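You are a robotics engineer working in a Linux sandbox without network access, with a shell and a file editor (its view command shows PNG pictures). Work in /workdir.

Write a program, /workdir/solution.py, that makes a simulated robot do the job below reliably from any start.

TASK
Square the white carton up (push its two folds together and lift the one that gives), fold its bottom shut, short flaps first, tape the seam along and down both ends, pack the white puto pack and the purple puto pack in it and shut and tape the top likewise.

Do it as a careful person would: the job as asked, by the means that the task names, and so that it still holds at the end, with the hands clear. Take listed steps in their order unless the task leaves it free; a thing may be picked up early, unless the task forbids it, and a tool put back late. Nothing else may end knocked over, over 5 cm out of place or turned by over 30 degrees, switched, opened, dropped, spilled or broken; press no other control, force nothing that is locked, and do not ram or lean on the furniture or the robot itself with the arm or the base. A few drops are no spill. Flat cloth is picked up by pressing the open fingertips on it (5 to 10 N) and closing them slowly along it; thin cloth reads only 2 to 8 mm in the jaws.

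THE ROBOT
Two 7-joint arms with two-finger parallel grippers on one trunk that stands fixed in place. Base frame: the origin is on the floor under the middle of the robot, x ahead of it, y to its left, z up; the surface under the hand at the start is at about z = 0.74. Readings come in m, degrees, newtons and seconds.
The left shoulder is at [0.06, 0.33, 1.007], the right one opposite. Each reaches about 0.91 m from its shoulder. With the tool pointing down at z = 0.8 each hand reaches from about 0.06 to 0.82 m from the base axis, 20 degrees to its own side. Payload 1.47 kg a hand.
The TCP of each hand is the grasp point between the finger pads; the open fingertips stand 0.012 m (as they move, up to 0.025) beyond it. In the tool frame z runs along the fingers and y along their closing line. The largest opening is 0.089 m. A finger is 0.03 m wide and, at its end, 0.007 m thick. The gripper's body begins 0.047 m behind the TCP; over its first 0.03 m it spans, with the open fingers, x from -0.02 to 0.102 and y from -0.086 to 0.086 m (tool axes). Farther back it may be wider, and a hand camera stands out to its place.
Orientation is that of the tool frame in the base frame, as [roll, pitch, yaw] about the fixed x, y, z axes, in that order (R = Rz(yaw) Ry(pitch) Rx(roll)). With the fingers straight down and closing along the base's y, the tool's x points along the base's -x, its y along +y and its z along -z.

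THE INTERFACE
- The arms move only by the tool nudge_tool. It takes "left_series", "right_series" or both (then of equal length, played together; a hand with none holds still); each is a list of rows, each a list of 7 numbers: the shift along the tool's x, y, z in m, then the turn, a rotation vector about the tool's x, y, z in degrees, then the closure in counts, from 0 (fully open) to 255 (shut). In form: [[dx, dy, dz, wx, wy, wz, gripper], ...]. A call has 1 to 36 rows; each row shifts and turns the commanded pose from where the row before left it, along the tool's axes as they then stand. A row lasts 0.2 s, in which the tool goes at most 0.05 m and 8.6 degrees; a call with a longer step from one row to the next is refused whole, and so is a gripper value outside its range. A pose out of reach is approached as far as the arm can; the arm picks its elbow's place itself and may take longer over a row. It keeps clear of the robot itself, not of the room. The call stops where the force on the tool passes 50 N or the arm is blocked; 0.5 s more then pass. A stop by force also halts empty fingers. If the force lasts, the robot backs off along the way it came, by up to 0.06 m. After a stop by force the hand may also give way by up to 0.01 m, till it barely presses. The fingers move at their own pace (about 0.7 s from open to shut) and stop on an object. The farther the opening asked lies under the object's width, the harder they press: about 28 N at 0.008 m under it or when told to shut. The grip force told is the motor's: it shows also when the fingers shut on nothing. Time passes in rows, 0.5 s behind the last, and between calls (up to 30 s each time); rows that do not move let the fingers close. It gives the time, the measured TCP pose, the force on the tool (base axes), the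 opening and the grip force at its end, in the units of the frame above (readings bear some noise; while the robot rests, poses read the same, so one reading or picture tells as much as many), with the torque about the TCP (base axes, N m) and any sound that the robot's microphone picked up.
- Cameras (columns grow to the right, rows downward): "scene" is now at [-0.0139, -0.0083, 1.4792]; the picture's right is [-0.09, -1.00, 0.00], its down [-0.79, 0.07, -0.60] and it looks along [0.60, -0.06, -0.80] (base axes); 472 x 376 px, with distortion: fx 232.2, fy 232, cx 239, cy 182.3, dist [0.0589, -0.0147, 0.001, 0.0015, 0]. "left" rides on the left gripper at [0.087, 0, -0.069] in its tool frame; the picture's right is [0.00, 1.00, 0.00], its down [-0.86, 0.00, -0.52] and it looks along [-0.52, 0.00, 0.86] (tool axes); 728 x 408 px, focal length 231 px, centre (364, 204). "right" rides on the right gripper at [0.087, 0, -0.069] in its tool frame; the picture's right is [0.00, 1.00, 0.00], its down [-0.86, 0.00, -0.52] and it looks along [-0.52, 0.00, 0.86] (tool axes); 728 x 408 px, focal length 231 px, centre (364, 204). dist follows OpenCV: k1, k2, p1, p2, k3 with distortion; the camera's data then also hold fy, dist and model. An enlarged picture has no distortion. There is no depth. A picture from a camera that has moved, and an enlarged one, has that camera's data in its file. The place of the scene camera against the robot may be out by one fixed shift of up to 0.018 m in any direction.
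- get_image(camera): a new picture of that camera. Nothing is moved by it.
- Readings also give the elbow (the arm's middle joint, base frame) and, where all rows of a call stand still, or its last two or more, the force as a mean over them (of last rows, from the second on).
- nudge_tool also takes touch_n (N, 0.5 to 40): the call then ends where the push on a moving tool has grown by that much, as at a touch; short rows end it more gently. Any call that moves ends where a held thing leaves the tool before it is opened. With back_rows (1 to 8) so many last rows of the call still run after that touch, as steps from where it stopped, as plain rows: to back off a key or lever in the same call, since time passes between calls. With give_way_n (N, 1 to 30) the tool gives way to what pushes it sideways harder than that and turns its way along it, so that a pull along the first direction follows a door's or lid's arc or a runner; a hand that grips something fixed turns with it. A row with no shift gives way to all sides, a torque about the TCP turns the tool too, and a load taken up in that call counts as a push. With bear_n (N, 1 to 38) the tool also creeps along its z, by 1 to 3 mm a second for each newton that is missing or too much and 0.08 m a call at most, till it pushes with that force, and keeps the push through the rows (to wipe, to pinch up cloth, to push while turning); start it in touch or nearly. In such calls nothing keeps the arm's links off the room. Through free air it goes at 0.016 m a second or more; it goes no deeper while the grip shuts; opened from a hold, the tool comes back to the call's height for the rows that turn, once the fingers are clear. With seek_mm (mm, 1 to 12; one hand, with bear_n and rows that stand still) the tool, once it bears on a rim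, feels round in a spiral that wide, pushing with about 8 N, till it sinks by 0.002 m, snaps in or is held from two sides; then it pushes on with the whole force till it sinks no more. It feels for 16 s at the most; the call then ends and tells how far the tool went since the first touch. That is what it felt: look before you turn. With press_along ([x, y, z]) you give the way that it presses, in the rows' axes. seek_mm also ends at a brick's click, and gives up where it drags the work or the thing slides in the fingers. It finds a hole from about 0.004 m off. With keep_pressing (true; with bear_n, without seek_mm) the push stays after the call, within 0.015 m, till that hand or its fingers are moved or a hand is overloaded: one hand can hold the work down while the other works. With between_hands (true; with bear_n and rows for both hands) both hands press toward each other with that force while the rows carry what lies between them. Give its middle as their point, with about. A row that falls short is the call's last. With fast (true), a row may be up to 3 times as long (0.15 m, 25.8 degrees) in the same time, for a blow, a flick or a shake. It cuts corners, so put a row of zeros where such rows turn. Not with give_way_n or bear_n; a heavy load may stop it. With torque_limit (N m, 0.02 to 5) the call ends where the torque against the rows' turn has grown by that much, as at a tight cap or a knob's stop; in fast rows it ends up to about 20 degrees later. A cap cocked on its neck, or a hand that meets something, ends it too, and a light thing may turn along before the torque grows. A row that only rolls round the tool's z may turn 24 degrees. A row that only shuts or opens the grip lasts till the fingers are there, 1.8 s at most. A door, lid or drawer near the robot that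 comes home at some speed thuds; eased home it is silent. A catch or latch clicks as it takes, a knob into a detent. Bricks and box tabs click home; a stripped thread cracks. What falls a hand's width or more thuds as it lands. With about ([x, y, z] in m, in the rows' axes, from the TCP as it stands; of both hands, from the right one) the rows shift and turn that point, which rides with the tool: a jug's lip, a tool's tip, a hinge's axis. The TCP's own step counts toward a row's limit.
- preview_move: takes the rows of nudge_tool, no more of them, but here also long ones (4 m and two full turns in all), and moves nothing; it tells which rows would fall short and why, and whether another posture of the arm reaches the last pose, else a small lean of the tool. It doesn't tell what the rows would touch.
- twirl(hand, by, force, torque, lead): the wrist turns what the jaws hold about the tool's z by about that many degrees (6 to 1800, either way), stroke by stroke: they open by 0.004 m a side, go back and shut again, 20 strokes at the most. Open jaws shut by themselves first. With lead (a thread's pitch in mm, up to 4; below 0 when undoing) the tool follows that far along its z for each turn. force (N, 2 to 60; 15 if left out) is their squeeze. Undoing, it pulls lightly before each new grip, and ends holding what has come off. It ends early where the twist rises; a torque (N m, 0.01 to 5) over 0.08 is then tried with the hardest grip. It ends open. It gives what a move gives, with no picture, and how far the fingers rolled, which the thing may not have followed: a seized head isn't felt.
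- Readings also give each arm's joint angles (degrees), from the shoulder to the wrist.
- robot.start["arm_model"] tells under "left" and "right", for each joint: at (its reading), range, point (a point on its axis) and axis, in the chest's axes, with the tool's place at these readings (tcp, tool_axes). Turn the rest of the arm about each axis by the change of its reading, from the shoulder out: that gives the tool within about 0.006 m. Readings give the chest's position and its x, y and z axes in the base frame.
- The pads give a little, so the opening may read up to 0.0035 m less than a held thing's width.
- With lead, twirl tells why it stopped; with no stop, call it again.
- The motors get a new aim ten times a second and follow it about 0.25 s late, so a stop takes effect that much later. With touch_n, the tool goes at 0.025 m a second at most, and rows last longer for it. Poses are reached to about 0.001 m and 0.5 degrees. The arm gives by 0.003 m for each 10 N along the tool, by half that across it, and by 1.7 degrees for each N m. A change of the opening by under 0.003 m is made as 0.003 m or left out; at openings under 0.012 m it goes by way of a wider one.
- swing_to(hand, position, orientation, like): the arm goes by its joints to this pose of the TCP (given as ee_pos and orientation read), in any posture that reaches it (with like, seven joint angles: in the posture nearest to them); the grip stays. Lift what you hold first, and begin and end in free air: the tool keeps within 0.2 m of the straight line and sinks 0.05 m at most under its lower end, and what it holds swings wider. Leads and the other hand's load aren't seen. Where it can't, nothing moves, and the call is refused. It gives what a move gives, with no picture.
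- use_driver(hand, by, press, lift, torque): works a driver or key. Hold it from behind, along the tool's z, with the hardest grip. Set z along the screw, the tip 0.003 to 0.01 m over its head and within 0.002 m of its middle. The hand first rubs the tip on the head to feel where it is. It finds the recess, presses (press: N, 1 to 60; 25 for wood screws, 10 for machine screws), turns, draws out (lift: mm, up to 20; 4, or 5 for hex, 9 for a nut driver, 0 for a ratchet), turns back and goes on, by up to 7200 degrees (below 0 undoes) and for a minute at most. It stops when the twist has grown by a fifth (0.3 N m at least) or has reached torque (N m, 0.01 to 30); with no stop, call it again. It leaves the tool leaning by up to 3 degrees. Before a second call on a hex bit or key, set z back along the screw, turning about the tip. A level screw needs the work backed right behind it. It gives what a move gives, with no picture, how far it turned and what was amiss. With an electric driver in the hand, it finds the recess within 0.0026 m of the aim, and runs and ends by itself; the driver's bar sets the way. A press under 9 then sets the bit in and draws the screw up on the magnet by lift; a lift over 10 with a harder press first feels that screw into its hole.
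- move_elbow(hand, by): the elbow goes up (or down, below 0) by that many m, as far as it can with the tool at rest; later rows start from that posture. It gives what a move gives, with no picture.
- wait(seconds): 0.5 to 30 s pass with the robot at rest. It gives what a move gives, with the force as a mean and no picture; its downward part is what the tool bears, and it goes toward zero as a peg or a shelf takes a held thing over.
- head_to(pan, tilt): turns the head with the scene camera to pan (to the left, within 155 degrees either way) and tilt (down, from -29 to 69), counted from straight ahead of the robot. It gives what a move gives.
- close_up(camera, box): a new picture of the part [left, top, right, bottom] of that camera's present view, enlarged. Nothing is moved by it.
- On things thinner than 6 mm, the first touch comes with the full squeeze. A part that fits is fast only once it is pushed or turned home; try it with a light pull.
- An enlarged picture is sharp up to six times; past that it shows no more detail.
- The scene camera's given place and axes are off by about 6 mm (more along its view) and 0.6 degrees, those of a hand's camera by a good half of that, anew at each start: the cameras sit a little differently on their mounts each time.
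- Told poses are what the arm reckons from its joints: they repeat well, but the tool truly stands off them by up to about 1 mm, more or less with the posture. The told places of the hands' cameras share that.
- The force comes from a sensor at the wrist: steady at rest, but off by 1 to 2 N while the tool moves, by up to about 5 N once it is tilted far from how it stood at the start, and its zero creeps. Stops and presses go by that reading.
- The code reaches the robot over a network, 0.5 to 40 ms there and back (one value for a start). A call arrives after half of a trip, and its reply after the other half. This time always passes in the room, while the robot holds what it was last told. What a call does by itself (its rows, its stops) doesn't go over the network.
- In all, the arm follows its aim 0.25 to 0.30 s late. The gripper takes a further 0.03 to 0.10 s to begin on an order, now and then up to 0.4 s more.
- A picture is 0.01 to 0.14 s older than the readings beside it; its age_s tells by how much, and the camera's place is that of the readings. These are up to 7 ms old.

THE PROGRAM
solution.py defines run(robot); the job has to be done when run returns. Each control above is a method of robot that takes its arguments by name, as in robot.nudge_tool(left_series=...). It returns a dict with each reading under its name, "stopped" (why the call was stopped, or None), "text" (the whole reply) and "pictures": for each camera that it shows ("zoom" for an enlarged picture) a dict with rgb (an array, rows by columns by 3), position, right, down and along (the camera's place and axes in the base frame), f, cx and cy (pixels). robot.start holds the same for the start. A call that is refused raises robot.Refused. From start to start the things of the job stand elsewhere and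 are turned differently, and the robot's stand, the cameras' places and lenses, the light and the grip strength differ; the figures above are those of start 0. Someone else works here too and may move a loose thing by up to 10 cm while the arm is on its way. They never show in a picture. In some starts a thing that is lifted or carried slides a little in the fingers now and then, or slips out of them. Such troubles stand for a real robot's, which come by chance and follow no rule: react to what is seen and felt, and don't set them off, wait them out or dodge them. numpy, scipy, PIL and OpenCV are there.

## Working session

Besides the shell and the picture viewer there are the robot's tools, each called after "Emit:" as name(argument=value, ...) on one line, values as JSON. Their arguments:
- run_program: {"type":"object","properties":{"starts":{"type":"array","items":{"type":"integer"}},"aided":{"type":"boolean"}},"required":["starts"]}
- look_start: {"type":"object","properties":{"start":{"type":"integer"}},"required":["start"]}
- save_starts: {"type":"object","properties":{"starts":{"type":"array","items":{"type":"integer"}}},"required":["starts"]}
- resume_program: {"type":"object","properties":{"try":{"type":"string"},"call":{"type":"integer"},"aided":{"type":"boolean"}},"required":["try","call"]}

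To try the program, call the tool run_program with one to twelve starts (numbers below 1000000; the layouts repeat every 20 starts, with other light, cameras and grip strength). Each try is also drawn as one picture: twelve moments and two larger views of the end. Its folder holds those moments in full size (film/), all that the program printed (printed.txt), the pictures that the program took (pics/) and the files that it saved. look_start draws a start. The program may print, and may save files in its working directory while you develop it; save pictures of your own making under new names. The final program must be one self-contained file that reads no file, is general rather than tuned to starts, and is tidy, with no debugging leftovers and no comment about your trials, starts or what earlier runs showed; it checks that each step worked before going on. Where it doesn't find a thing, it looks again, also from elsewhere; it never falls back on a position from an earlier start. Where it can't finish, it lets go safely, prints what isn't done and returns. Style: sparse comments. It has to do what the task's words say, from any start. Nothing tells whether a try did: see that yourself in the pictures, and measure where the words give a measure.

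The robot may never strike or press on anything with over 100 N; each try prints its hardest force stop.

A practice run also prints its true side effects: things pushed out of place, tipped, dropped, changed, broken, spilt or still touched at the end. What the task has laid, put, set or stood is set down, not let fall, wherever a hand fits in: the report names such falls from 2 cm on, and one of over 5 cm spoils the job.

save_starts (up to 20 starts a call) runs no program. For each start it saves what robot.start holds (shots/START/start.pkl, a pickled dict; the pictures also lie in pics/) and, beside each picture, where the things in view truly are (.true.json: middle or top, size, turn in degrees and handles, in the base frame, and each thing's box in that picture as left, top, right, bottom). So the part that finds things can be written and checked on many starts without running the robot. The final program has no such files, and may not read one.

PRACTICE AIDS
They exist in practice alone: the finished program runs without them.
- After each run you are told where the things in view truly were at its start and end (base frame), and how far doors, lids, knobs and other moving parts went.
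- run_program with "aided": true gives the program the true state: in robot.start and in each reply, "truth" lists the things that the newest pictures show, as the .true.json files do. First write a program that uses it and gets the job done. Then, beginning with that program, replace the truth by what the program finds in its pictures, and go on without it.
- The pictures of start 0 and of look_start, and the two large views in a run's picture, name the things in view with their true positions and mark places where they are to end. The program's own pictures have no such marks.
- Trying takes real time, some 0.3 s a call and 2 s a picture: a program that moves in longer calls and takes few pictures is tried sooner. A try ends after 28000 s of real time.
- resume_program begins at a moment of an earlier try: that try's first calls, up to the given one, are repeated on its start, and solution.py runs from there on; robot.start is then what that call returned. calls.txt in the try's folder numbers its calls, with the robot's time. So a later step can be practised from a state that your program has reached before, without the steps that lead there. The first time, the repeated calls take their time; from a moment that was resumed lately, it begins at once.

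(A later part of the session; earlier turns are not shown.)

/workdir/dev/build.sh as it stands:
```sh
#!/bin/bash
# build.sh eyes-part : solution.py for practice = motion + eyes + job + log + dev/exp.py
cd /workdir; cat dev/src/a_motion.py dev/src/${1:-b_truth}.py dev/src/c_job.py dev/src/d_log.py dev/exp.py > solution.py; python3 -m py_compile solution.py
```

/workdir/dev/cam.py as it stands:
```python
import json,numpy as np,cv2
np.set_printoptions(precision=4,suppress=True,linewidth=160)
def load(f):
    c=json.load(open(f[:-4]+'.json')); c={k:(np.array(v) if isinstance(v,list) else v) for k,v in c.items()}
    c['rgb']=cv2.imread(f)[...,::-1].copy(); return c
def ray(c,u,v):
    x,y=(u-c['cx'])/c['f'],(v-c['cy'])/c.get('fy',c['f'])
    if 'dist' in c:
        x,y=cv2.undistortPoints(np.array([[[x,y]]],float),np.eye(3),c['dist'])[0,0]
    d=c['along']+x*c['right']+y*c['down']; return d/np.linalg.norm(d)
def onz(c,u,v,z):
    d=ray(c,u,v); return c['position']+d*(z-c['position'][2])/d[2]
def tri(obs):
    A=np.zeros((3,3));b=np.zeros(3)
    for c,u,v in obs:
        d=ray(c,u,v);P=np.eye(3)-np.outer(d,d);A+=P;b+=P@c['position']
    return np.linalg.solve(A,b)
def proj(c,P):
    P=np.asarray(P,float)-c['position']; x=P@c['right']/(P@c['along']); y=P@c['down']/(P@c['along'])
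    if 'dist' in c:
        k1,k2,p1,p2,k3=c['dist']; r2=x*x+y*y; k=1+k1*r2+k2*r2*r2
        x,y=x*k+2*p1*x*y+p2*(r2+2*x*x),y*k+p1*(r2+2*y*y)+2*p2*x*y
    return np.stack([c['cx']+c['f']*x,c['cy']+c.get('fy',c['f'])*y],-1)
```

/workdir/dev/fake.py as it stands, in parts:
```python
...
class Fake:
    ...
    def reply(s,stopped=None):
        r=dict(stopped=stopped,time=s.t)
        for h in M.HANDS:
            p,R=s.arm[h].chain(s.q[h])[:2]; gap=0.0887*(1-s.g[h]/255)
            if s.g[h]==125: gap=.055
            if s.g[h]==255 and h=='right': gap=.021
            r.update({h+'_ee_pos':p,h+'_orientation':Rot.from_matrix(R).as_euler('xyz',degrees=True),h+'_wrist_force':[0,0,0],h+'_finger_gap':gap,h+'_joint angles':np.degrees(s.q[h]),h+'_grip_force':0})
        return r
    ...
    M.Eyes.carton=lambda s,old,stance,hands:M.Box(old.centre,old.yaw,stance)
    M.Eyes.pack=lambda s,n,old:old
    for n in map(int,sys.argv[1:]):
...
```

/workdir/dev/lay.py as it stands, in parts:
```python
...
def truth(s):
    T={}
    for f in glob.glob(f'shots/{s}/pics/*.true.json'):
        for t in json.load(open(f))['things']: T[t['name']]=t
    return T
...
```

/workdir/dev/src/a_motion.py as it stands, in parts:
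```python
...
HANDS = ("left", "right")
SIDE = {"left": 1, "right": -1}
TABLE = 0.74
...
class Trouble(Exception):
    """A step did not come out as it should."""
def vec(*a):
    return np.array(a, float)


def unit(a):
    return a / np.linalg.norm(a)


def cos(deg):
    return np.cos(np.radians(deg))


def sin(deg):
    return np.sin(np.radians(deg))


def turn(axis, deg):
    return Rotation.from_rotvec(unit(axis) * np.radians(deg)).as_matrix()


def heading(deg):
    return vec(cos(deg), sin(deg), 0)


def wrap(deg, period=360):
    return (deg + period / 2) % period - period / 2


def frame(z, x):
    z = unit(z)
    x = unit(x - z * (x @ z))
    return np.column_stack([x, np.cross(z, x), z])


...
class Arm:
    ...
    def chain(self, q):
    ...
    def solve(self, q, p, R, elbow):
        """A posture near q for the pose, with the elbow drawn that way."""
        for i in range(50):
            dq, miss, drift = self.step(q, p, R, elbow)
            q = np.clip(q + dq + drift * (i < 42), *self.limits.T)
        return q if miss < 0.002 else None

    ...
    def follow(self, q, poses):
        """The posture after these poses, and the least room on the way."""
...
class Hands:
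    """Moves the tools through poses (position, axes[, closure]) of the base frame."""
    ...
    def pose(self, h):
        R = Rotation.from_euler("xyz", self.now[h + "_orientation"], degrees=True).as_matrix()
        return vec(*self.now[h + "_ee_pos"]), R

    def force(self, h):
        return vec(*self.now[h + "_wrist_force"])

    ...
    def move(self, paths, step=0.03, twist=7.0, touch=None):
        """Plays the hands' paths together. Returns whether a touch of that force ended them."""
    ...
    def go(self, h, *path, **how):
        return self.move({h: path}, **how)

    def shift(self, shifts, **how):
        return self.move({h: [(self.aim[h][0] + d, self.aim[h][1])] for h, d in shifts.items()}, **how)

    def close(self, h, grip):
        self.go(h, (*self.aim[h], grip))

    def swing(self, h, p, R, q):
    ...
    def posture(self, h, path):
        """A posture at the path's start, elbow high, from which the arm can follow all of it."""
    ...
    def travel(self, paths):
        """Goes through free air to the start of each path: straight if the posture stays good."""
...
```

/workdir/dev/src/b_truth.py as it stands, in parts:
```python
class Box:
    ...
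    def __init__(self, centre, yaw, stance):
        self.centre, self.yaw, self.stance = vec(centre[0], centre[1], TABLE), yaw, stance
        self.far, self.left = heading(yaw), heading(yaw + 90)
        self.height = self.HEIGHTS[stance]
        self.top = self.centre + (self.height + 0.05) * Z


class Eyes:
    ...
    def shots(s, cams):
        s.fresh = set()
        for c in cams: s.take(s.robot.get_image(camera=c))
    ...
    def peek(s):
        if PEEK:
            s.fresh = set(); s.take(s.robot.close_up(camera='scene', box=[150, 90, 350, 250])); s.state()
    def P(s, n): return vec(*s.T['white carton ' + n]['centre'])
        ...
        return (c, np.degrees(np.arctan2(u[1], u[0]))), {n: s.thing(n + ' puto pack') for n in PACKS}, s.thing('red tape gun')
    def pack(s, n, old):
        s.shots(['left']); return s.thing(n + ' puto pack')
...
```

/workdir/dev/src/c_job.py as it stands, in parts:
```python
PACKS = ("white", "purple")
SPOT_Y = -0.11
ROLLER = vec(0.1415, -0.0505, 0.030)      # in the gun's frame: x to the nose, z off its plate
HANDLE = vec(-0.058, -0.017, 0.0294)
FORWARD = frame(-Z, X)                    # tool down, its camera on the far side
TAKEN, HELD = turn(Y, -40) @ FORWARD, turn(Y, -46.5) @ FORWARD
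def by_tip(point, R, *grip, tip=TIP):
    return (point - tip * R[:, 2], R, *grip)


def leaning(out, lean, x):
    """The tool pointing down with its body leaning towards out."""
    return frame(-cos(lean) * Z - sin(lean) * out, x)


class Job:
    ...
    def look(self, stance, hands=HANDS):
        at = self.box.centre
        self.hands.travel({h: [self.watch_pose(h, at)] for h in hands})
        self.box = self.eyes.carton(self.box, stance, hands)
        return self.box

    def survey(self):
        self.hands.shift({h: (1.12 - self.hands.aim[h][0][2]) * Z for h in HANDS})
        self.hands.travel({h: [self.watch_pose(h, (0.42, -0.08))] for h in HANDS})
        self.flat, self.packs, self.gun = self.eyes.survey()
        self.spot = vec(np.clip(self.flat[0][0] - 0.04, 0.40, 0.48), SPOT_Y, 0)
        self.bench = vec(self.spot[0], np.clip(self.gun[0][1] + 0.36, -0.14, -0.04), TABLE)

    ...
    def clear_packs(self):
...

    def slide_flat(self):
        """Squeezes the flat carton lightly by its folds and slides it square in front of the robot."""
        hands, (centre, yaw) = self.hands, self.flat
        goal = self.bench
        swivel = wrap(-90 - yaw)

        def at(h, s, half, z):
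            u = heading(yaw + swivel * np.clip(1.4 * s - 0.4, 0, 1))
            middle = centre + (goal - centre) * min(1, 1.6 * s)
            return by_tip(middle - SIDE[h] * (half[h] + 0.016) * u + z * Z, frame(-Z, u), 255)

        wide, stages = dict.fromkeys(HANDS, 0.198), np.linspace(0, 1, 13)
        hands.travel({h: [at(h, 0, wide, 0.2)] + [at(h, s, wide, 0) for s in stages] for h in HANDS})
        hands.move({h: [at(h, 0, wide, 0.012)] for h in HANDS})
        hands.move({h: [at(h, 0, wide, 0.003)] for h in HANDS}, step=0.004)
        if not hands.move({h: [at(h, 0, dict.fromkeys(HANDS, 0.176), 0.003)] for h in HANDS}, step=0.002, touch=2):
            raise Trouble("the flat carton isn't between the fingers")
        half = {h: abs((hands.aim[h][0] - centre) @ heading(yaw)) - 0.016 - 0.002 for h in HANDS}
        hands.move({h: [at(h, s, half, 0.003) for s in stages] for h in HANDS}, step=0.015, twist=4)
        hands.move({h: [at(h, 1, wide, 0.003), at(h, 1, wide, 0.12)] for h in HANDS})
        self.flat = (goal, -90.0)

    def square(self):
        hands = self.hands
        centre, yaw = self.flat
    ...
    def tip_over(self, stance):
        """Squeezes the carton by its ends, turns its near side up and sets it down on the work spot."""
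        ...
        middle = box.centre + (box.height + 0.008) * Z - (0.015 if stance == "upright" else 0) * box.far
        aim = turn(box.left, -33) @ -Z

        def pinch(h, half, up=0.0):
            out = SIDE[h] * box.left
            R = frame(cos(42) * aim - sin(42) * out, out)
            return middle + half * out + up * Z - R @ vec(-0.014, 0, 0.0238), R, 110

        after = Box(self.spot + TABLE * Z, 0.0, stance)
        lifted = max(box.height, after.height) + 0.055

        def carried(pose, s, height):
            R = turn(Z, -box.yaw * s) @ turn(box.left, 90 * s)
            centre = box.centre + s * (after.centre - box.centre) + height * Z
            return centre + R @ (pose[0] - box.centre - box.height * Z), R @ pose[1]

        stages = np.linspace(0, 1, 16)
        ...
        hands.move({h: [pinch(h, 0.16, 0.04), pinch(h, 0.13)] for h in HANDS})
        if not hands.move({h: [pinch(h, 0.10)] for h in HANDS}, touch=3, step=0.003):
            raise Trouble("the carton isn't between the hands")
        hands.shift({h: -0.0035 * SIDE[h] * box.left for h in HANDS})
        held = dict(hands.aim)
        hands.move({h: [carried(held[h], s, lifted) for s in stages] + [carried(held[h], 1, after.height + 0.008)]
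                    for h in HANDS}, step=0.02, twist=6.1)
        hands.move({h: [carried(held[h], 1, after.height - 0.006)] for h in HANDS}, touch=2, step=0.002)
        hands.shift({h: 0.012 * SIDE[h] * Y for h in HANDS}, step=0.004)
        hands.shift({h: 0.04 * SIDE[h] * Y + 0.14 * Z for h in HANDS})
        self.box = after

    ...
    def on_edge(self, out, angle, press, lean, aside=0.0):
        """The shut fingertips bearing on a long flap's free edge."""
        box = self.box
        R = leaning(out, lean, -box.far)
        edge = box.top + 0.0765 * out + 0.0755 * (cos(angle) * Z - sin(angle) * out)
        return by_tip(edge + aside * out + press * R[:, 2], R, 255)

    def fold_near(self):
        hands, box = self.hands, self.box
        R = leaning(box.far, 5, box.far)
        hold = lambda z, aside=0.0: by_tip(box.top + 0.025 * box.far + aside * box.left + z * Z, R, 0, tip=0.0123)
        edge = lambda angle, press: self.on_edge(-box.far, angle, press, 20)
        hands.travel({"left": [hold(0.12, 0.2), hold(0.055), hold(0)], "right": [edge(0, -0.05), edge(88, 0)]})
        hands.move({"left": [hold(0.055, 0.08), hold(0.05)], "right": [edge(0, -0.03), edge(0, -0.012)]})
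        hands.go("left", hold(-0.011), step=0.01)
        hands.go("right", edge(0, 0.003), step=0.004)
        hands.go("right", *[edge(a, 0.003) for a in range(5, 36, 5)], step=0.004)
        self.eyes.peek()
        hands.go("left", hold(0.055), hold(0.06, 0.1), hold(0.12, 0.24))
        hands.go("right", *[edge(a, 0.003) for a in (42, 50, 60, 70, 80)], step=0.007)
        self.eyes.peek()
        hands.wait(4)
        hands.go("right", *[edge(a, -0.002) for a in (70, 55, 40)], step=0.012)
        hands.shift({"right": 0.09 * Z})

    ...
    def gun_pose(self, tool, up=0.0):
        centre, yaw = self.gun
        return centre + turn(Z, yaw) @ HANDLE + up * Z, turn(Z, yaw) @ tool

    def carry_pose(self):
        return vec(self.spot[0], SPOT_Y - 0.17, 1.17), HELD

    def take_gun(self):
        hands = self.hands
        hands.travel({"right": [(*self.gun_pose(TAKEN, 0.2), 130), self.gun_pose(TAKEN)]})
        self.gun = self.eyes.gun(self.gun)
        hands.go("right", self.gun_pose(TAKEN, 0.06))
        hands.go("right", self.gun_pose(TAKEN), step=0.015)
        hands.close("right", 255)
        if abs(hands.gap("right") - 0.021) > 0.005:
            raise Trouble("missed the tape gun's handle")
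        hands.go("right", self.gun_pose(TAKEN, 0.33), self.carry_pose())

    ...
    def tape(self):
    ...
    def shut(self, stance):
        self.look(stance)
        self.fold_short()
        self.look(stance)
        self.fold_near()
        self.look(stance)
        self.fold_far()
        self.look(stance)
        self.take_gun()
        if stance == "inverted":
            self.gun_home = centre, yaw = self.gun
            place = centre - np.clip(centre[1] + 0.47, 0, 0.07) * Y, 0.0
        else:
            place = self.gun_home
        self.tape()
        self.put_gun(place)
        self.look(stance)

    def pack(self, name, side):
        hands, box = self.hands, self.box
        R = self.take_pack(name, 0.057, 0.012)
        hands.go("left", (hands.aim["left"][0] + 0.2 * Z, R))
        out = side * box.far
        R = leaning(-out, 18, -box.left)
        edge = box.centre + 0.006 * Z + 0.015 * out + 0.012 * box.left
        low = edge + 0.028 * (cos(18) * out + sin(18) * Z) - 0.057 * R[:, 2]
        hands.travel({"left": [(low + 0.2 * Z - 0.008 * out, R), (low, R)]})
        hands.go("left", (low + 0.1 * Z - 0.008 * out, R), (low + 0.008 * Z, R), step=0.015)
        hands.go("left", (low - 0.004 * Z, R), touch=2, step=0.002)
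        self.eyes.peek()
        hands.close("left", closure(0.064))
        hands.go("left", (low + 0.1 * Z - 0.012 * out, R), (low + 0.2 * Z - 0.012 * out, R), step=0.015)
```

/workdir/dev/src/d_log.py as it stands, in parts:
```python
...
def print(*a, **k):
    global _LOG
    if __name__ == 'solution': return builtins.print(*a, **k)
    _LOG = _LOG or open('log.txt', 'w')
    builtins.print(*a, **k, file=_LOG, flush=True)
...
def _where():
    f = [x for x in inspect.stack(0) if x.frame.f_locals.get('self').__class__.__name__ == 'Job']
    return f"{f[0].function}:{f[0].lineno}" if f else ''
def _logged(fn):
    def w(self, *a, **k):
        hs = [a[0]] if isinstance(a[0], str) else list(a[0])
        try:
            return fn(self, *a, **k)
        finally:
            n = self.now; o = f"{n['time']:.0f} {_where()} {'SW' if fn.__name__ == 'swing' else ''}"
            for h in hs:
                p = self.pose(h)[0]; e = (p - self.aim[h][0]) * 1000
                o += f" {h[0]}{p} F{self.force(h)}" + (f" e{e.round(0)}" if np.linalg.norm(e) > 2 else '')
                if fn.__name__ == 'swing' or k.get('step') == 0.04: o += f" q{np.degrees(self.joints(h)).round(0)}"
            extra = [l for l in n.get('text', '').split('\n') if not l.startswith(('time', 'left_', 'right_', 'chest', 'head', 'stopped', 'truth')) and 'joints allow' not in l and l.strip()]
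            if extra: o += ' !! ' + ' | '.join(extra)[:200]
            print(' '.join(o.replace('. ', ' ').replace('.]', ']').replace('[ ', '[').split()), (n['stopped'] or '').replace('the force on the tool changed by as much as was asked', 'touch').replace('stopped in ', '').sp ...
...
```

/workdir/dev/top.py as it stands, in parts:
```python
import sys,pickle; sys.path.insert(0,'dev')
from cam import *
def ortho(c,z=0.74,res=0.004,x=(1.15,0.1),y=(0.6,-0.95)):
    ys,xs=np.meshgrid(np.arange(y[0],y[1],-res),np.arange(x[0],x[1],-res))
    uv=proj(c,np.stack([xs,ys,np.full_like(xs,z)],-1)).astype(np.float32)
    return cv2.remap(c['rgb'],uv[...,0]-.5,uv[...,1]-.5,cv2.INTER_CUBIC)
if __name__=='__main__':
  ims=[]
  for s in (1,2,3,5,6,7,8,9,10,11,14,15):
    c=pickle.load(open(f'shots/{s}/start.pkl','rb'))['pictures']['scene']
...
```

```bash
cd /workdir; python3 - <<'E'
import sys; sys.path.insert(0,'dev')
from lay import *
for s in range(20):
    T=truth(s); lw=T['white carton left wall']; bw=T['white carton back wall']
    d=np.array(bw['centre'])-lw['centre']; yaw=np.degrees(np.arctan2(d[1],d[0]))
    f=lambda n:(' '.join(f'{v:.2f}' for v in T[n]['centre'][:2])+f" {T[n]['yaw']:.0f}") if n in T else '-'
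    print(s,'flat',' '.join(f'{v:.2f}' for v in (np.array(lw['centre'])+d*0.6)[:2]),round(yaw),'| W',f('white puto pack'),'| P',f('purple puto pack'),'| G',f('red tape gun'),'| L',f('carton leaflet'),'| C',f('steamer cloth') if 'yaw' in T.get('steamer cloth',{}) else T.get('steamer cloth',{}).get('centre'))
E
python3 dev/lay.py >/dev/null
```

```text
0 flat 0.47 -0.23 -102 | W 0.53 0.06 -4 | P 0.61 0.18 -11 | G 0.60 -0.45 28 | L - | C None
1 flat 0.48 -0.17 -73 | W 0.42 0.09 13 | P 0.54 0.22 -20 | G - | L - | C None
2 flat 0.38 -0.31 -117 | W 0.47 -0.04 -7 | P 0.38 0.12 143 | G 0.48 -0.55 9 | L 0.71 -0.23 -88 | C [0.772, 0.215, 0.767]
3 flat 0.37 -0.09 -90 | W 0.42 0.16 0 | P 0.38 0.32 57 | G - | L 0.73 -0.09 -90 | C None
4 flat 0.47 -0.13 -113 | W 0.55 0.20 14 | P 0.47 0.31 10 | G 0.54 -0.43 27 | L - | C None
5 flat 0.35 -0.25 -100 | W 0.52 0.03 -173 | P 0.36 0.17 -153 | G - | L 0.75 -0.16 -89 | C None
6 flat 0.52 -0.09 -90 | W 0.55 0.17 -2 | P 0.62 0.32 -161 | G 0.54 -0.42 10 | L - | C None
7 flat 0.52 -0.12 -103 | W 0.48 0.16 176 | P 0.48 0.32 -67 | G 0.58 -0.46 16 | L 0.83 0.04 -92 | C None
8 flat 0.50 -0.20 -65 | W 0.54 0.06 -7 | P 0.46 0.20 15 | G 0.48 -0.49 -3 | L - | C None
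9 flat 0.59 -0.24 -84 | W 0.57 0.01 -11 | P 0.51 0.17 20 | G 0.62 -0.57 -5 | L - | C None
10 flat 0.54 -0.11 -106 | W 0.54 0.16 176 | P 0.61 0.26 13 | G 0.55 -0.41 -3 | L - | C None
11 flat 0.37 -0.20 -111 | W 0.43 0.08 158 | P 0.46 0.22 163 | G 0.49 -0.55 20 | L 0.71 -0.13 -74 | C [0.722, 0.315, 0.767]
12 flat 0.39 -0.21 -100 | W 0.42 0.05 -3 | P 0.47 0.23 129 | G - | L 0.71 -0.19 -92 | C None
13 flat 0.40 -0.14 -117 | W 0.49 0.13 -14 | P 0.54 0.29 -27 | G 0.50 -0.40 14 | L 0.82 -0.12 -105 | C [0.772, 0.415, 0.767]
14 flat 0.40 -0.28 -16 | W 0.50 -0.01 -31 | P 0.39 0.12 -1 | G 0.38 -0.61 16 | L 0.76 -0.11 -102 | C [0.722, 0.265, 0.767]
15 flat 0.58 -0.15 -99 | W 0.56 0.10 3 | P 0.62 0.25 173 | G - | L - | C None
16 flat 0.52 -0.14 -90 | W 0.55 0.12 -2 | P 0.49 0.25 -7 | G 0.54 -0.47 10 | L - | C None
17 flat 0.52 -0.25 -101 | W 0.49 0.01 -5 | P 0.46 0.17 -60 | G 0.49 -0.54 18 | L 0.82 -0.27 -106 | C [0.822, 0.265, 0.767]
18 flat 0.46 -0.15 -91 | W 0.50 0.11 -165 | P 0.51 0.26 -28 | G 0.55 -0.50 9 | L 0.75 -0.05 -99 | C None
19 flat 0.49 -0.17 -118 | W 0.60 0.13 2 | P 0.53 0.26 164 | G 0.53 -0.49 16 | L - | C None
```

View /workdir/dev/m.png

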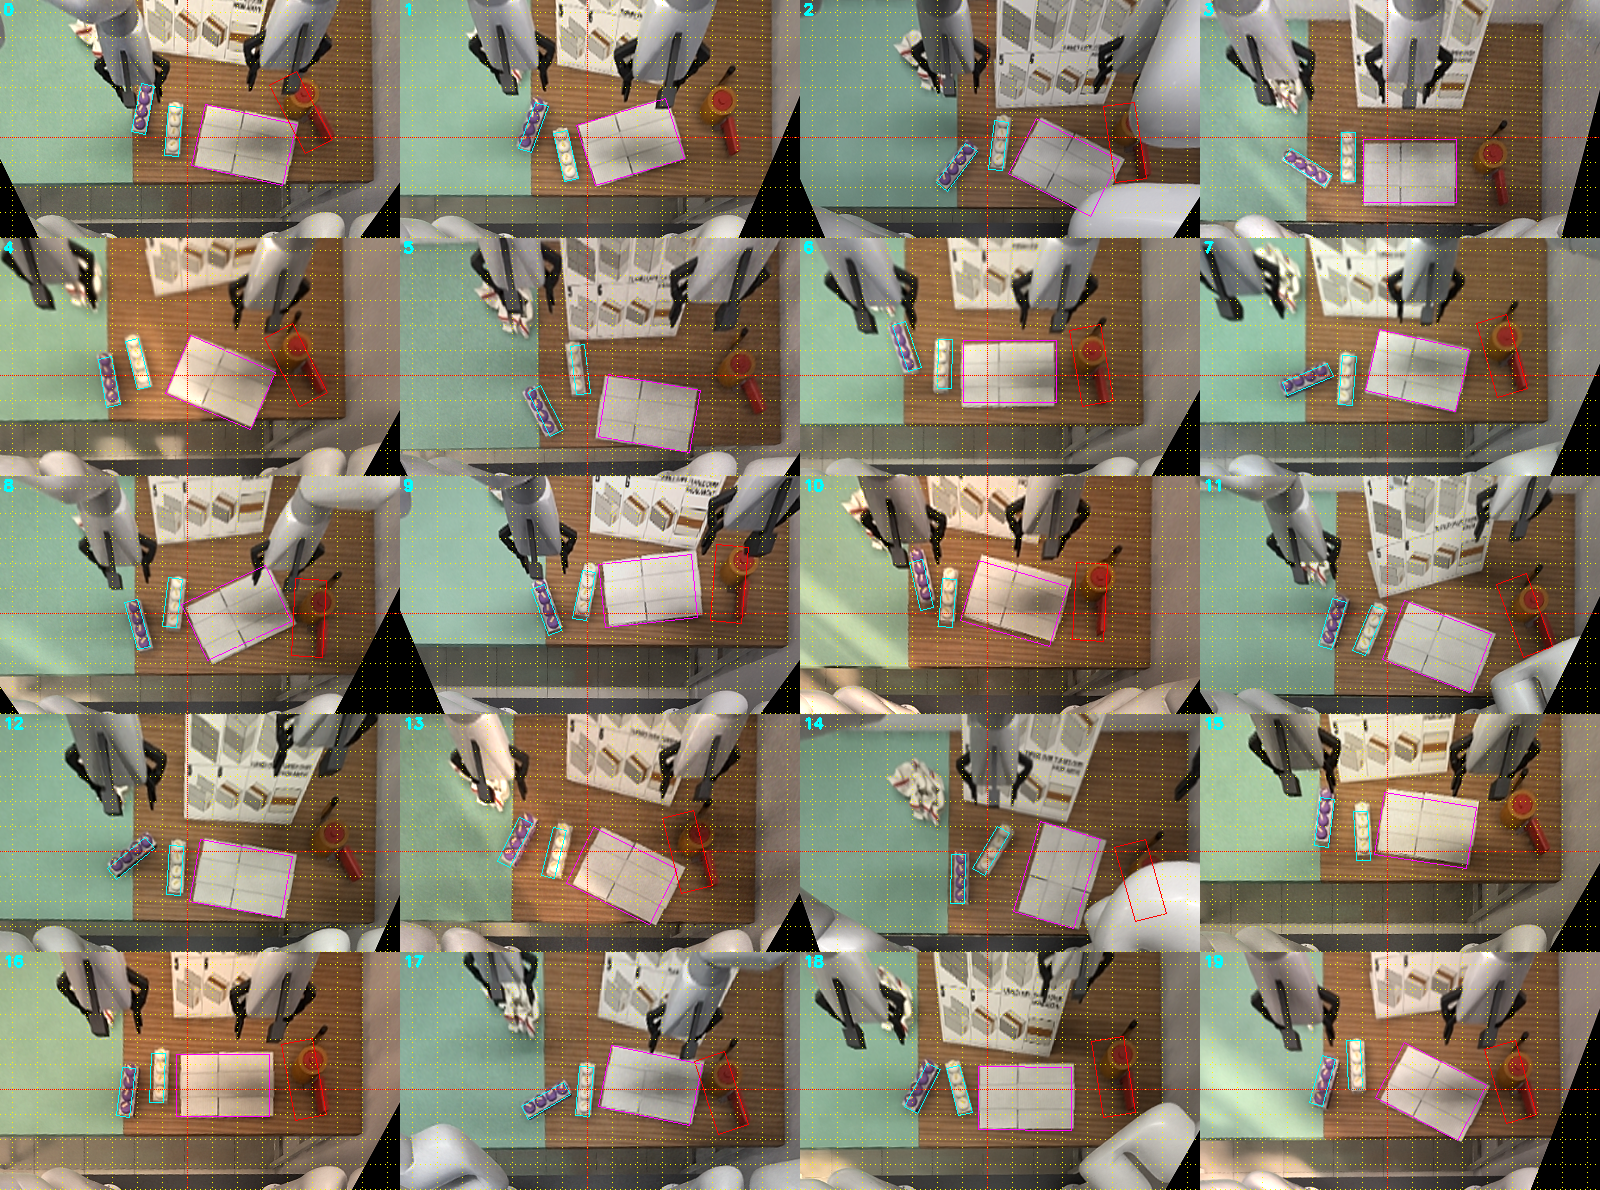

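```bash
cd /workdir; python3 - <<'E'
import re
s=open('dev/src/c_job.py').read()
def sub(name,new):
    global s
    m=re.search(r'    def '+name+r'\(.*?(?=\n    def |\n    # ----|\Z)',s,re.S); s=s[:m.start()]+new.strip('\n')+'\n'+s[m.end():]
s=s.replace("SPOT_Y = -0.11","SPOT_Y, SPOT_YAW = -0.10, 11.0")
sub('slide_flat','''
    def slide_flat(self):
        """Drags the flat carton under two fingertips until it lies square in front of the robot."""
        hands, (centre, yaw) = self.hands, self.flat
        swivel = wrap(-90 - yaw)

        def at(h, s, z):
            line = heading(yaw + np.clip(swivel / 2, -25, 25) + swivel * np.clip(1.4 * s - 0.4, 0, 1))
            middle = centre + (self.bench - centre) * min(1, 1.6 * s) - 0.0005 * abs(swivel) * sin(180 * s) * X
            return by_tip(middle - SIDE[h] * 0.11 * line + z * Z, leaning(-SIDE[h] * line, 8, np.cross(Z, line)), 255)

        stages = np.linspace(0, 1, 13)
        hands.travel({h: [at(h, 0, 0.15)] + [at(h, s, 0.01) for s in stages[::2]] for h in HANDS})
        hands.move({h: [at(h, 0, 0.018)] for h in HANDS})
        height = {}
        for h in HANDS:
            if not hands.go(h, at(h, 0, 0.002), touch=2.5, step=0.002):
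                raise Trouble("the flat carton isn't under the fingers")
            height[h] = hands.aim[h][0][2] - at(h, 0, 0)[0][2] - 0.002
        hands.move({h: [at(h, 0, height[h])] for h in HANDS})
        hands.move({h: [at(h, s, height[h]) for s in stages] for h in HANDS}, step=0.012, twist=3)
        hands.move({h: [at(h, 1, 0.12)] for h in HANDS})
        self.flat = (self.bench, -90.0)
''')
s=s.replace("after = Box(self.spot + TABLE * Z, 0.0, stance)","after = Box(self.spot, SPOT_YAW, stance)")
s=s.replace("R = turn(Z, -box.yaw * s) @","R = turn(Z, (after.yaw - box.yaw) * s) @")
s=s.replace("hands.shift({h: 0.012 * SIDE[h] * Y for h in HANDS}, step=0.004)","hands.shift({h: 0.012 * SIDE[h] * after.left for h in HANDS}, step=0.004)")
s=s.replace("hands.shift({h: 0.04 * SIDE[h] * Y + 0.14 * Z for h in HANDS})","hands.shift({h: 0.04 * SIDE[h] * after.left + 0.14 * Z for h in HANDS})")
s=s.replace("R = leaning(box.far, 5, box.far)","R = leaning(box.far, 10, box.far)").replace("box.top + 0.025 * box.far + aside","box.top + 0.028 * box.far + aside").replace("self.on_edge(-box.far, angle, press, 20)","self.on_edge(-box.far, angle, press, 25)").replace("for a in range(5, 36, 5)","for a in range(5, 31, 5)").replace("for a in (42, 50, 60, 70, 80)","for a in (36, 42, 50, 60, 70, 80)")
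sub('tape','''
    def roller_at(self, along, up, tilt):
        """The roller's middle over the seam; the handle tilts from upright towards the left."""
        box = self.box
        G = frame(-box.far, -sin(tilt) * box.left - cos(tilt) * Z)
        return box.face + along * box.left + up * Z - G @ (ROLLER - HANDLE), G @ HELD

    def find_wall(self, along, up, tilt):
        """Brings the roller up to an end wall; returns where along the seam it touched."""
        if not self.hands.go("right", self.roller_at(along, up, tilt), touch=2, step=0.002):
            raise Trouble("the roller found no end wall")
        return (self.hands.aim["right"][0] - self.roller_at(0, 0, tilt)[0]) @ self.box.left

    def tape_first_end(self):
        hands, box, gun = self.hands, self.box, self.roller_at
        R = leaning(box.left, 11, box.left)
        hold = lambda z: by_tip(box.face + 0.03 * box.left + z * Z, R, 82, tip=0.021)
        hands.travel({"left": [hold(0.12), hold(0)]})
        hands.go("left", hold(0.06))
        hands.go("left", hold(0), step=0.01)
        hands.bear("left", -Z, 13, 0.4)
        self.eyes.peek()
        start = gun(-END - 0.035, 0.06, -2)
        hands.swing("right", *start, hands.arms["right"].solve(np.radians(TAPING_POSTURE), *start, 0 * Z))
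        hands.go("right", gun(-END - 0.027, -TAIL, -2))
        wall = self.find_wall(-END + 0.003, -TAIL, -2)
        hands.go("right", gun(wall + 0.007, -TAIL, -2), step=0.004)
        hands.go("right", gun(wall + 0.007, -0.008, -2), step=0.005)
        for a, z in ((0.005, 0), (0.007, 0.008), (0.012, 0.013), (0.024, 0.013)):
            hands.go("right", gun(wall + a, z, -2), step=0.004)
        hands.go("right", gun(-0.055, 0.012, -2), step=0.006)
        self.eyes.peek()
        hands.shift({"left": 0.07 * Z + 0.03 * box.left})

    def tape_second_end(self):
        hands, box, gun = self.hands, self.box, self.roller_at
        out = heading(box.yaw + 28)
        R = leaning(out, 50, -out)
        hold = lambda z: by_tip(box.face + 0.04 * box.far + (z + 0.012) * Z, R, 255)
        aside = hold(0.04)[0] + 0.06 * box.far + 0.05 * box.left + 0.03 * Z, R, 255
        ready = vec(aside[0][0], 0.2, 1.1), R, 255
        arm = hands.arms["left"]
        q = arm.solve(np.radians(BRACING_POSTURE), *hold(0)[:2], Y + 0.2 * Z)
        hands.go("left", (ready[0] - 0.05 * X, hands.aim["left"][1], 255))
        hands.swing("left", *ready[:2], arm.follow(q, [aside, ready])[0])
        for along, up, tilt in ((-0.01, 0.0115, 14), (0.04, 0.011, 32), (0.1, 0.009, 50)):
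            hands.go("right", gun(along, up, tilt), step=0.012, twist=5)
        hands.go("left", aside, hold(0.03), hold(0.008))
        hands.go("left", hold(-0.008), touch=2.5, step=0.002)
        hands.bear("left", -Z, 13, 0.6)
        for a, z in ((0, 0.009), (0.008, 0.009), (0.014, 0.005), (0.016, -0.004)):
            hands.go("right", gun(END + a, z, 50), step=0.004)
        wall = self.find_wall(END - 0.003, -0.004, 50)
        for z in (-0.004, -0.02, -0.04, -TAIL):
            hands.go("right", gun(wall - 0.004, z, 50), step=0.005)
        self.eyes.peek()
        for t, d in ((42, 0.004), (37, 0.003), (32, 0.002), (28, 0.001)):
            hands.go("right", gun(wall - d, -TAIL, t), twist=3)
        hands.go("right", gun(END + 0.035, -TAIL, 32), step=0.006)
        self.eyes.peek()
        hands.go("left", hold(0.03), aside, ready)
        hands.go("right", gun(END + 0.04, 0.06, 32), gun(0, 0.06, 10), gun(-END - 0.035, 0.06, -2))
''')
s=s.replace("        self.tape()\n","        self.tape_first_end()\n        self.tape_second_end()\n")
s=s.replace("FORWARD = frame","END, TAIL = 0.113, 0.062\nTAPING_POSTURE, BRACING_POSTURE = (46, -54, -28, 140, -38, 48, -156), (-19, 80, 85, 75, -30, 90, -88)\nFORWARD = frame")
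s=s.replace("""        hands.go("left", (low - 0.004 * Z, R), touch=2, step=0.002)""","""        hands.go("left", (low - 0.001 * Z, R), touch=6, step=0.002)""")
open('dev/src/c_job.py','w').write(s)
a=open('dev/src/a_motion.py').read()
a=a.replace('''    def close(self''','''    def bear(self, h, way, force, give):
        """Presses on until the tool pushes that way with the force; it gives by about so many mm per N."""
        for _ in range(5):
            lack = force + self.force(h) @ way
            if lack < 1.5:
                return
            self.shift({h: way * lack * give / 1000}, step=0.003)
        raise Trouble(f"the {h} hand finds nothing to bear on")

    def close(self''')
open('dev/src/a_motion.py','w').write(a)
b=open('dev/src/b_truth.py').read()
b=b.replace("self.top = self.centre + (self.height + 0.05) * Z","self.top = self.centre + (self.height + 0.05) * Z\n        self.face = self.top + 0.0015 * Z")
b=b.replace("    def pack(s, n, old):","""    def flat(s, old):
        s.shots(['scene', 'left', 'right'])
        a, b = s.P('left wall'), s.P('back wall'); u = unit((b - a) * [1, 1, 0])
        c = a + 0.111 * u; c[2] = TABLE; print('     flat', c, np.degrees(np.arctan2(u[1], u[0])), 'wanted', *old)
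        return c, np.degrees(np.arctan2(u[1], u[0]))
    def pack(s, n, old):""")
open('dev/src/b_truth.py','w').write(b)
s=open('dev/src/c_job.py').read()
s=s.replace("        self.flat = (self.bench, -90.0)","        self.flat = self.eyes.flat((self.bench, -90.0))")
open('dev/src/c_job.py','w').write(s)
d=open('dev/src/d_log.py').read()
d=d.replace("' | '.join(extra)[:200]","' | '.join(extra)[:400]")
open('dev/src/d_log.py','w').write(d)
f=open('dev/fake.py').read()
f=f.replace("    M.Eyes.pack=","    M.Eyes.flat=lambda s,old:old\n    M.Hands.bear=lambda *a:None\n    M.Eyes.pack=").replace("[0,0,0],h+'_finger","[0,0,8*(M._where().startswith('square'))],h+'_finger")
open('dev/fake.py','w').write(f)
E
cat > dev/exp.py <<'E'


@guarded
def run(robot):
    global PEEK
    PEEK = True
    j=Job(robot)
    j.survey(); j.clear_packs(); j.slide_flat(); j.square(); j.look('lying'); j.tip_over('inverted'); j.shut('inverted')
    j.tip_over('lying'); j.look('lying'); j.tip_over('upright'); j.look('upright'); j.pack('white',1); j.look('upright'); j.pack('purple',-1); j.shut('upright')
E
dev/build.sh; export OMP_NUM_THREADS=1; time (python3 dev/fake.py 14 2 & python3 dev/fake.py 9 6; wait)
```

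```text
9 230s 9 swings the left arm's swing fell short | 230 tape_second_end:627 SW l[0.5661 -0.0167 1.0107] F[0 0 0] q[10 72 71 17 -16 117 -97]   []
6 228s 10 swings the left arm's swing fell short | 228 tape_second_end:627 SW l[0.5607 -0.0168 1.0136] F[0 0 0] q[15 74 72 6 -19 121 -98]   []
14 562s 23 swings  [('clr', -0.044, 'el-mast', 'right', 'take_gun:572'), ('clr', -0.044, 'el-mast', 'right', 'tape_first_end:600'), ('arms', 0.007, 'up', 'fore', 'tape_second_end:637')]
2 560s 24 swings  [('arms', 0.007, 'up', 'fore', 'tape_second_end:637'), ('lim', 5.082, 'right', 7, 'put_gun:580')]
real	0m40.433s
user	0m50.569s
sys	0m0.542s
```

```bash
cd /workdir; python3 - <<'E'
s=open('dev/src/c_job.py').read()
s=s.replace("""        out = heading(box.yaw + 28)
        R = leaning(out, 50, -out)""","""        out = heading(np.interp(box.centre[0], (0.40, 0.48), (40, 54)))
        R = leaning(out, 54, -out)""")
s=s.replace("box.face + 0.04 * box.far + (z + 0.012) * Z","box.face + 0.04 * box.far + 0.01 * box.left + (z + 0.013) * Z")
s=s.replace("aside = hold(0.04)[0] + 0.06 * box.far + 0.05 * box.left + 0.03 * Z, R, 255","aside = hold(0.07)[0] + 0.05 * box.far + 0.08 * box.left, R, 255")
s=s.replace("ready = vec(aside[0][0], 0.2, 1.1), R, 255","ready = vec(aside[0][0] + 0.03, 0.2, 1.1), R, 255")
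s=s.replace("""(*self.gun_pose(TAKEN, 0.2), 130), self.gun_pose(TAKEN)]})""","""(*self.gun_pose(TAKEN, 0.2), 130), self.gun_pose(TAKEN), self.gun_pose(TAKEN, 0.33), self.carry_pose()]})""")
open('dev/src/c_job.py','w').write(s)
E
dev/build.sh; export OMP_NUM_THREADS=1; time (python3 dev/fake.py 14 2 3 13 8 & python3 dev/fake.py 9 6 0 17 19; wait)
```

```text
9 311s 13 swings out of the left arm's reach | 311 look:346 l[0.48 0.16 1.08] F[0 0 0] q[ 8 -9 6 110 16 76 101] r[0.48 -0.36 1.08] F[0 0 0] q[-36 -10 21 109 18 85 73]   [('lim', 6.699, 'left', 7, 'tip_over:489')]
6 304s 13 swings out of the left arm's reach | 304 look:346 l[0.476 0.16 1.08 ] F[0 0 0] q[-26 -12 37 110 23 78 95] r[0.476 -0.36 1.08 ] F[0 0 0] q[-48 -12 31 109 21 86 70]   []
14 562s 23 swings  [('clr', 0.007, 'el-mast', 'right', 'take_gun:572'), ('clr', 0.007, 'el-mast', 'right', 'tape_first_end:600'), ('arms', 0.011, 'up', 'fore', 'tape_second_end:637')]
0 548s 21 swings  []
2 560s 24 swings  [('arms', 0.011, 'up', 'fore', 'tape_second_end:637'), ('lim', 5.082, 'right', 7, 'put_gun:580')]
17 306s 12 swings out of the left arm's reach | 306 look:346 l[0.4759 0.16 1.08 ] F[0 0 0] q[-27 -12 37 110 23 78 95] r[0.4759 -0.36 1.08 ] F[0 0 0] q[-46 -12 30 109 20 86 71]   []
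3 525s 21 swings out of the right arm's reach | 525 tape_second_end:644 r[0.4365 -0.2849 1.1012] F[0 0 0]   [('clr', 0.012, 'el-mast', 'right', 'take_gun:572'), ('clr', 0.012, 'el-mast', 'right', 'tape_first_end:600'), ('arms', 0.011, 'up', 'fore', 'tape_second_end:637')]
19 546s 22 swings  []
13 528s 20 swings out of the right arm's reach | 528 tape_second_end:644 r[0.4365 -0.2849 1.1012] F[0 0 0]   [('arms', 0.011, 'up', 'fore', 'tape_second_end:637'), ('clr', -0.041, 'el-wall', 'right', 'put_gun:580')]
8 551s 24 swings  [('lim', 7.024, 'right', 4, 'put_gun:581'), ('clr', -0.024, 'el-mast', 'right', 'put_gun:577')]
real	1m28.242s
user	2m25.204s
sys	0m0.808s
```

```bash
cd /workdir; cat > dev/ik7.py <<'E'
import sys,itertools; sys.path.insert(0,'/workdir/dev')
from ik5 import *
from multiprocessing import Pool
H=Hands.__new__(Hands); H.arms=A
def job(a):
    wx,yaw,(s0,stance),aim0,lean=a; box=Box((wx,-.10),yaw,s0); after=Box((wx,-.10),11 if stance!='lying' else 0,stance)
    middle = box.centre + (box.height + 0.008) * Z - (0.015 if stance == "upright" else 0) * box.far
    aim = turn(box.left, aim0) @ -Z
    def pinch(h, half, up=0.0):
        out = SIDE[h] * box.left
        R = frame(cos(lean) * aim - sin(lean) * out, out)
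        return middle + half * out + up * Z - R @ vec(-0.014, 0, 0.0238), R, 110
    lifted = max(box.height, after.height) + 0.055
    def carried(pose, s, height):
        R = turn(Z, (after.yaw-box.yaw) * s) @ turn(box.left, 90 * s)
        centre = box.centre + s * (after.centre - box.centre) + height * Z
        return centre + R @ (pose[0] - box.centre - box.height * Z), R @ pose[1]
    o=[]
    for h in HANDS:
        path=[pinch(h,.2,.2),pinch(h, 0.16, 0.04), pinch(h, 0.125)]+[carried(pinch(h, 0.11), s, lifted) for s in np.linspace(0,1,6)]
        try: m,q=H.posture(h,path); o.append((round(m),np.degrees(q).round(0).astype(int).tolist(),np.degrees(A[h].follow(q,path)[0]).round(0).astype(int).tolist()))
        except Trouble: o.append(None)
    return a,*o
with Pool(2) as P:
    for r in P.imap(job,[(wx,yaw,st,-33,42) for wx in (.40,.48) for yaw,st in ((0,('lying','inverted')),(11,('inverted','lying')),(18,('inverted','lying')),(0,('lying','upright')),(-8,('lying','upright')))]): print(*r,flush=True)
E
time OMP_NUM_THREADS=1 python3 dev/ik7.py
```

```text
(0.4, 0, ('lying', 'inverted'), -33, 42) (20, [20, -43, 2, 159, 61, 34, 56], [27, 14, -14, 124, 63, 86, 105]) (15, [-33, -36, 1, 150, 54, 76, 26], [-20, 33, 18, 95, 25, 109, 99])
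(0.4, 11, ('inverted', 'lying'), -33, 42) (14, [-2, -65, 24, 160, 65, 50, 75], [-9, 26, 26, 110, 46, 86, 111]) (27, [-27, -23, -1, 132, 51, 83, 26], [-21, 23, 13, 109, 33, 103, 98])
(0.4, 18, ('inverted', 'lying'), -33, 42) None (34, [-20, -14, -5, 124, 49, 85, 23], [-15, 23, 6, 109, 34, 105, 96])
(0.4, 0, ('lying', 'upright'), -33, 42) (17, [21, -47, 2, 161, 59, 34, 59], [28, 18, -15, 124, 64, 85, 101]) (12, [-35, -39, 1, 152, 54, 79, 26], [-20, 36, 19, 96, 24, 106, 98])
(0.4, -8, ('lying', 'upright'), -33, 42) (24, [13, -35, 1, 152, 63, 45, 44], [16, 17, -2, 125, 62, 82, 103]) (4, [-39, -54, 2, 160, 54, 79, 33], [-23, 37, 22, 96, 23, 105, 99])
(0.48, 0, ('lying', 'inverted'), -33, 42) (28, [15, -24, 2, 145, 66, 35, 45], [12, 26, -1, 106, 59, 89, 110]) (31, [-22, -21, -1, 139, 57, 67, 27], [-10, 50, 9, 66, 30, 120, 103])
(0.48, 11, ('inverted', 'lying'), -33, 42) (24, [-13, -46, 29, 149, 73, 46, 62], [-14, 42, 35, 89, 35, 88, 121]) (42, [-14, -9, -8, 120, 52, 78, 28], [-8, 37, 0, 87, 38, 112, 100])
(0.48, 18, ('inverted', 'lying'), -33, 42) (13, [0, -51, 27, 155, 65, 34, 79], [0, 38, 15, 88, 46, 94, 115]) (49, [-11, 0, -9, 110, 51, 83, 25], [-5, 37, -4, 86, 39, 113, 99])
(0.48, 0, ('lying', 'upright'), -33, 42) (29, [16, -27, 2, 147, 66, 35, 47], [13, 29, -2, 107, 60, 87, 107]) (28, [-24, -23, 0, 141, 57, 68, 27], [-10, 52, 9, 67, 28, 117, 101])
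(0.48, -8, ('lying', 'upright'), -33, 42) (37, [10, -18, 2, 138, 65, 46, 38], [9, 29, 2, 107, 58, 85, 108]) (21, [-25, -36, 1, 151, 58, 64, 33], [-11, 52, 10, 67, 28, 117, 102])
real	0m4.617s
user	0m7.669s
sys	0m0.144s
```

```bash
cd /workdir; cat > dev/ik8.py <<'E'
import sys,itertools; sys.path.insert(0,'/workdir/dev')
from ik5 import *
from multiprocessing import Pool
H=Hands.__new__(Hands); H.arms=A
def job(a):
    x,y,yaw=a; c=vec(x,y,TABLE)
    gp=lambda tool,up=0:(c+turn(Z,yaw)@HANDLE+up*Z,turn(Z,yaw)@tool)
    path=[gp(TAKEN,.2),gp(TAKEN),gp(TAKEN,.12),(vec(max(x,.45),y+.06,1.0),HELD),(vec(.48,-.28,1.15),HELD)]
    try: m,q=H.posture('right',path); q=A['right'].follow(q,path[:2])[0]; return f'{m:3.0f} {np.degrees(q[[3,5]]).round(0).astype(int)} {A["right"].chain(q)[2][3].round(2)}'
    except Trouble: return '  -'
with Pool(2) as P:
    for x in (.34,.38,.44,.5,.62):
      for y in (-.40,-.5,-.6):
        print(x,y,*[f'{r:36s}' for r in P.map(job,[(x,y,w) for w in (-5,12,28)])],flush=True)
E
time OMP_NUM_THREADS=1 python3 dev/ik8.py
```

```text
0.34 -0.4   -                                    -                                    5 [172  39] [ 0.06 -0.33  1.3 ]   
0.34 -0.5   -                                   12 [165  37] [ 0.08 -0.36  1.3 ]     17 [156  44] [ 0.09 -0.39  1.3 ]   
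0.34 -0.6  19 [157  34] [ 0.09 -0.39  1.3 ]     20 [148  42] [ 0.1  -0.42  1.29]     26 [138  54] [ 0.13 -0.44  1.27]   
0.38 -0.4   -                                    -                                    9 [166  36] [ 0.08 -0.35  1.3 ]   
0.38 -0.5   6 [166  28] [ 0.09 -0.34  1.3 ]     15 [161  35] [ 0.1  -0.37  1.3 ]     20 [153  42] [ 0.11 -0.4   1.29]   
0.38 -0.6  22 [153  31] [ 0.11 -0.4   1.29]     27 [145  41] [ 0.12 -0.42  1.28]     27 [135  55] [ 0.16 -0.44  1.27]   
0.44 -0.4   -                                   11 [162  27] [ 0.11 -0.35  1.3 ]     14 [157  33] [ 0.12 -0.36  1.3 ]   
0.44 -0.5  16 [156  22] [ 0.11 -0.37  1.3 ]     20 [153  32] [ 0.13 -0.38  1.29]     21 [146  40] [ 0.14 -0.4   1.28]   
0.44 -0.6  28 [146  29] [ 0.14 -0.4   1.28]     27 [140  40] [ 0.15 -0.42  1.27]     25 [129  60] [ 0.21 -0.42  1.25]   
0.5 -0.4  19 [157  36] [ 0.15 -0.16  1.23]     16 [150  19] [ 0.14 -0.39  1.29]     16 [148  32] [ 0.16 -0.37  1.29]   
0.5 -0.5  14 [147  22] [ 0.16 -0.36  1.29]     21 [144  30] [ 0.16 -0.39  1.28]     20 [138  41] [ 0.18 -0.4   1.27]   
0.5 -0.6  27 [138  28] [ 0.18 -0.39  1.27]     25 [132  43] [ 0.2  -0.4   1.26]     23 [122  59] [ 0.23 -0.41  1.23]   
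0.62 -0.4  12 [136  35] [ 0.21 -0.14  1.18]      8 [127  12] [ 0.21 -0.39  1.26]      -                                 
0.62 -0.5  13 [127  20] [ 0.24 -0.33  1.25]     13 [125  31] [ 0.24 -0.36  1.24]     14 [118  40] [ 0.24 -0.4   1.23]   
0.62 -0.6  21 [119  23] [ 0.24 -0.39  1.23]     22 [115  33] [ 0.24 -0.43  1.23]     23 [106  41] [ 0.23 -0.47  1.21]   
real	0m14.535s
user	0m21.325s
sys	0m0.175s
```

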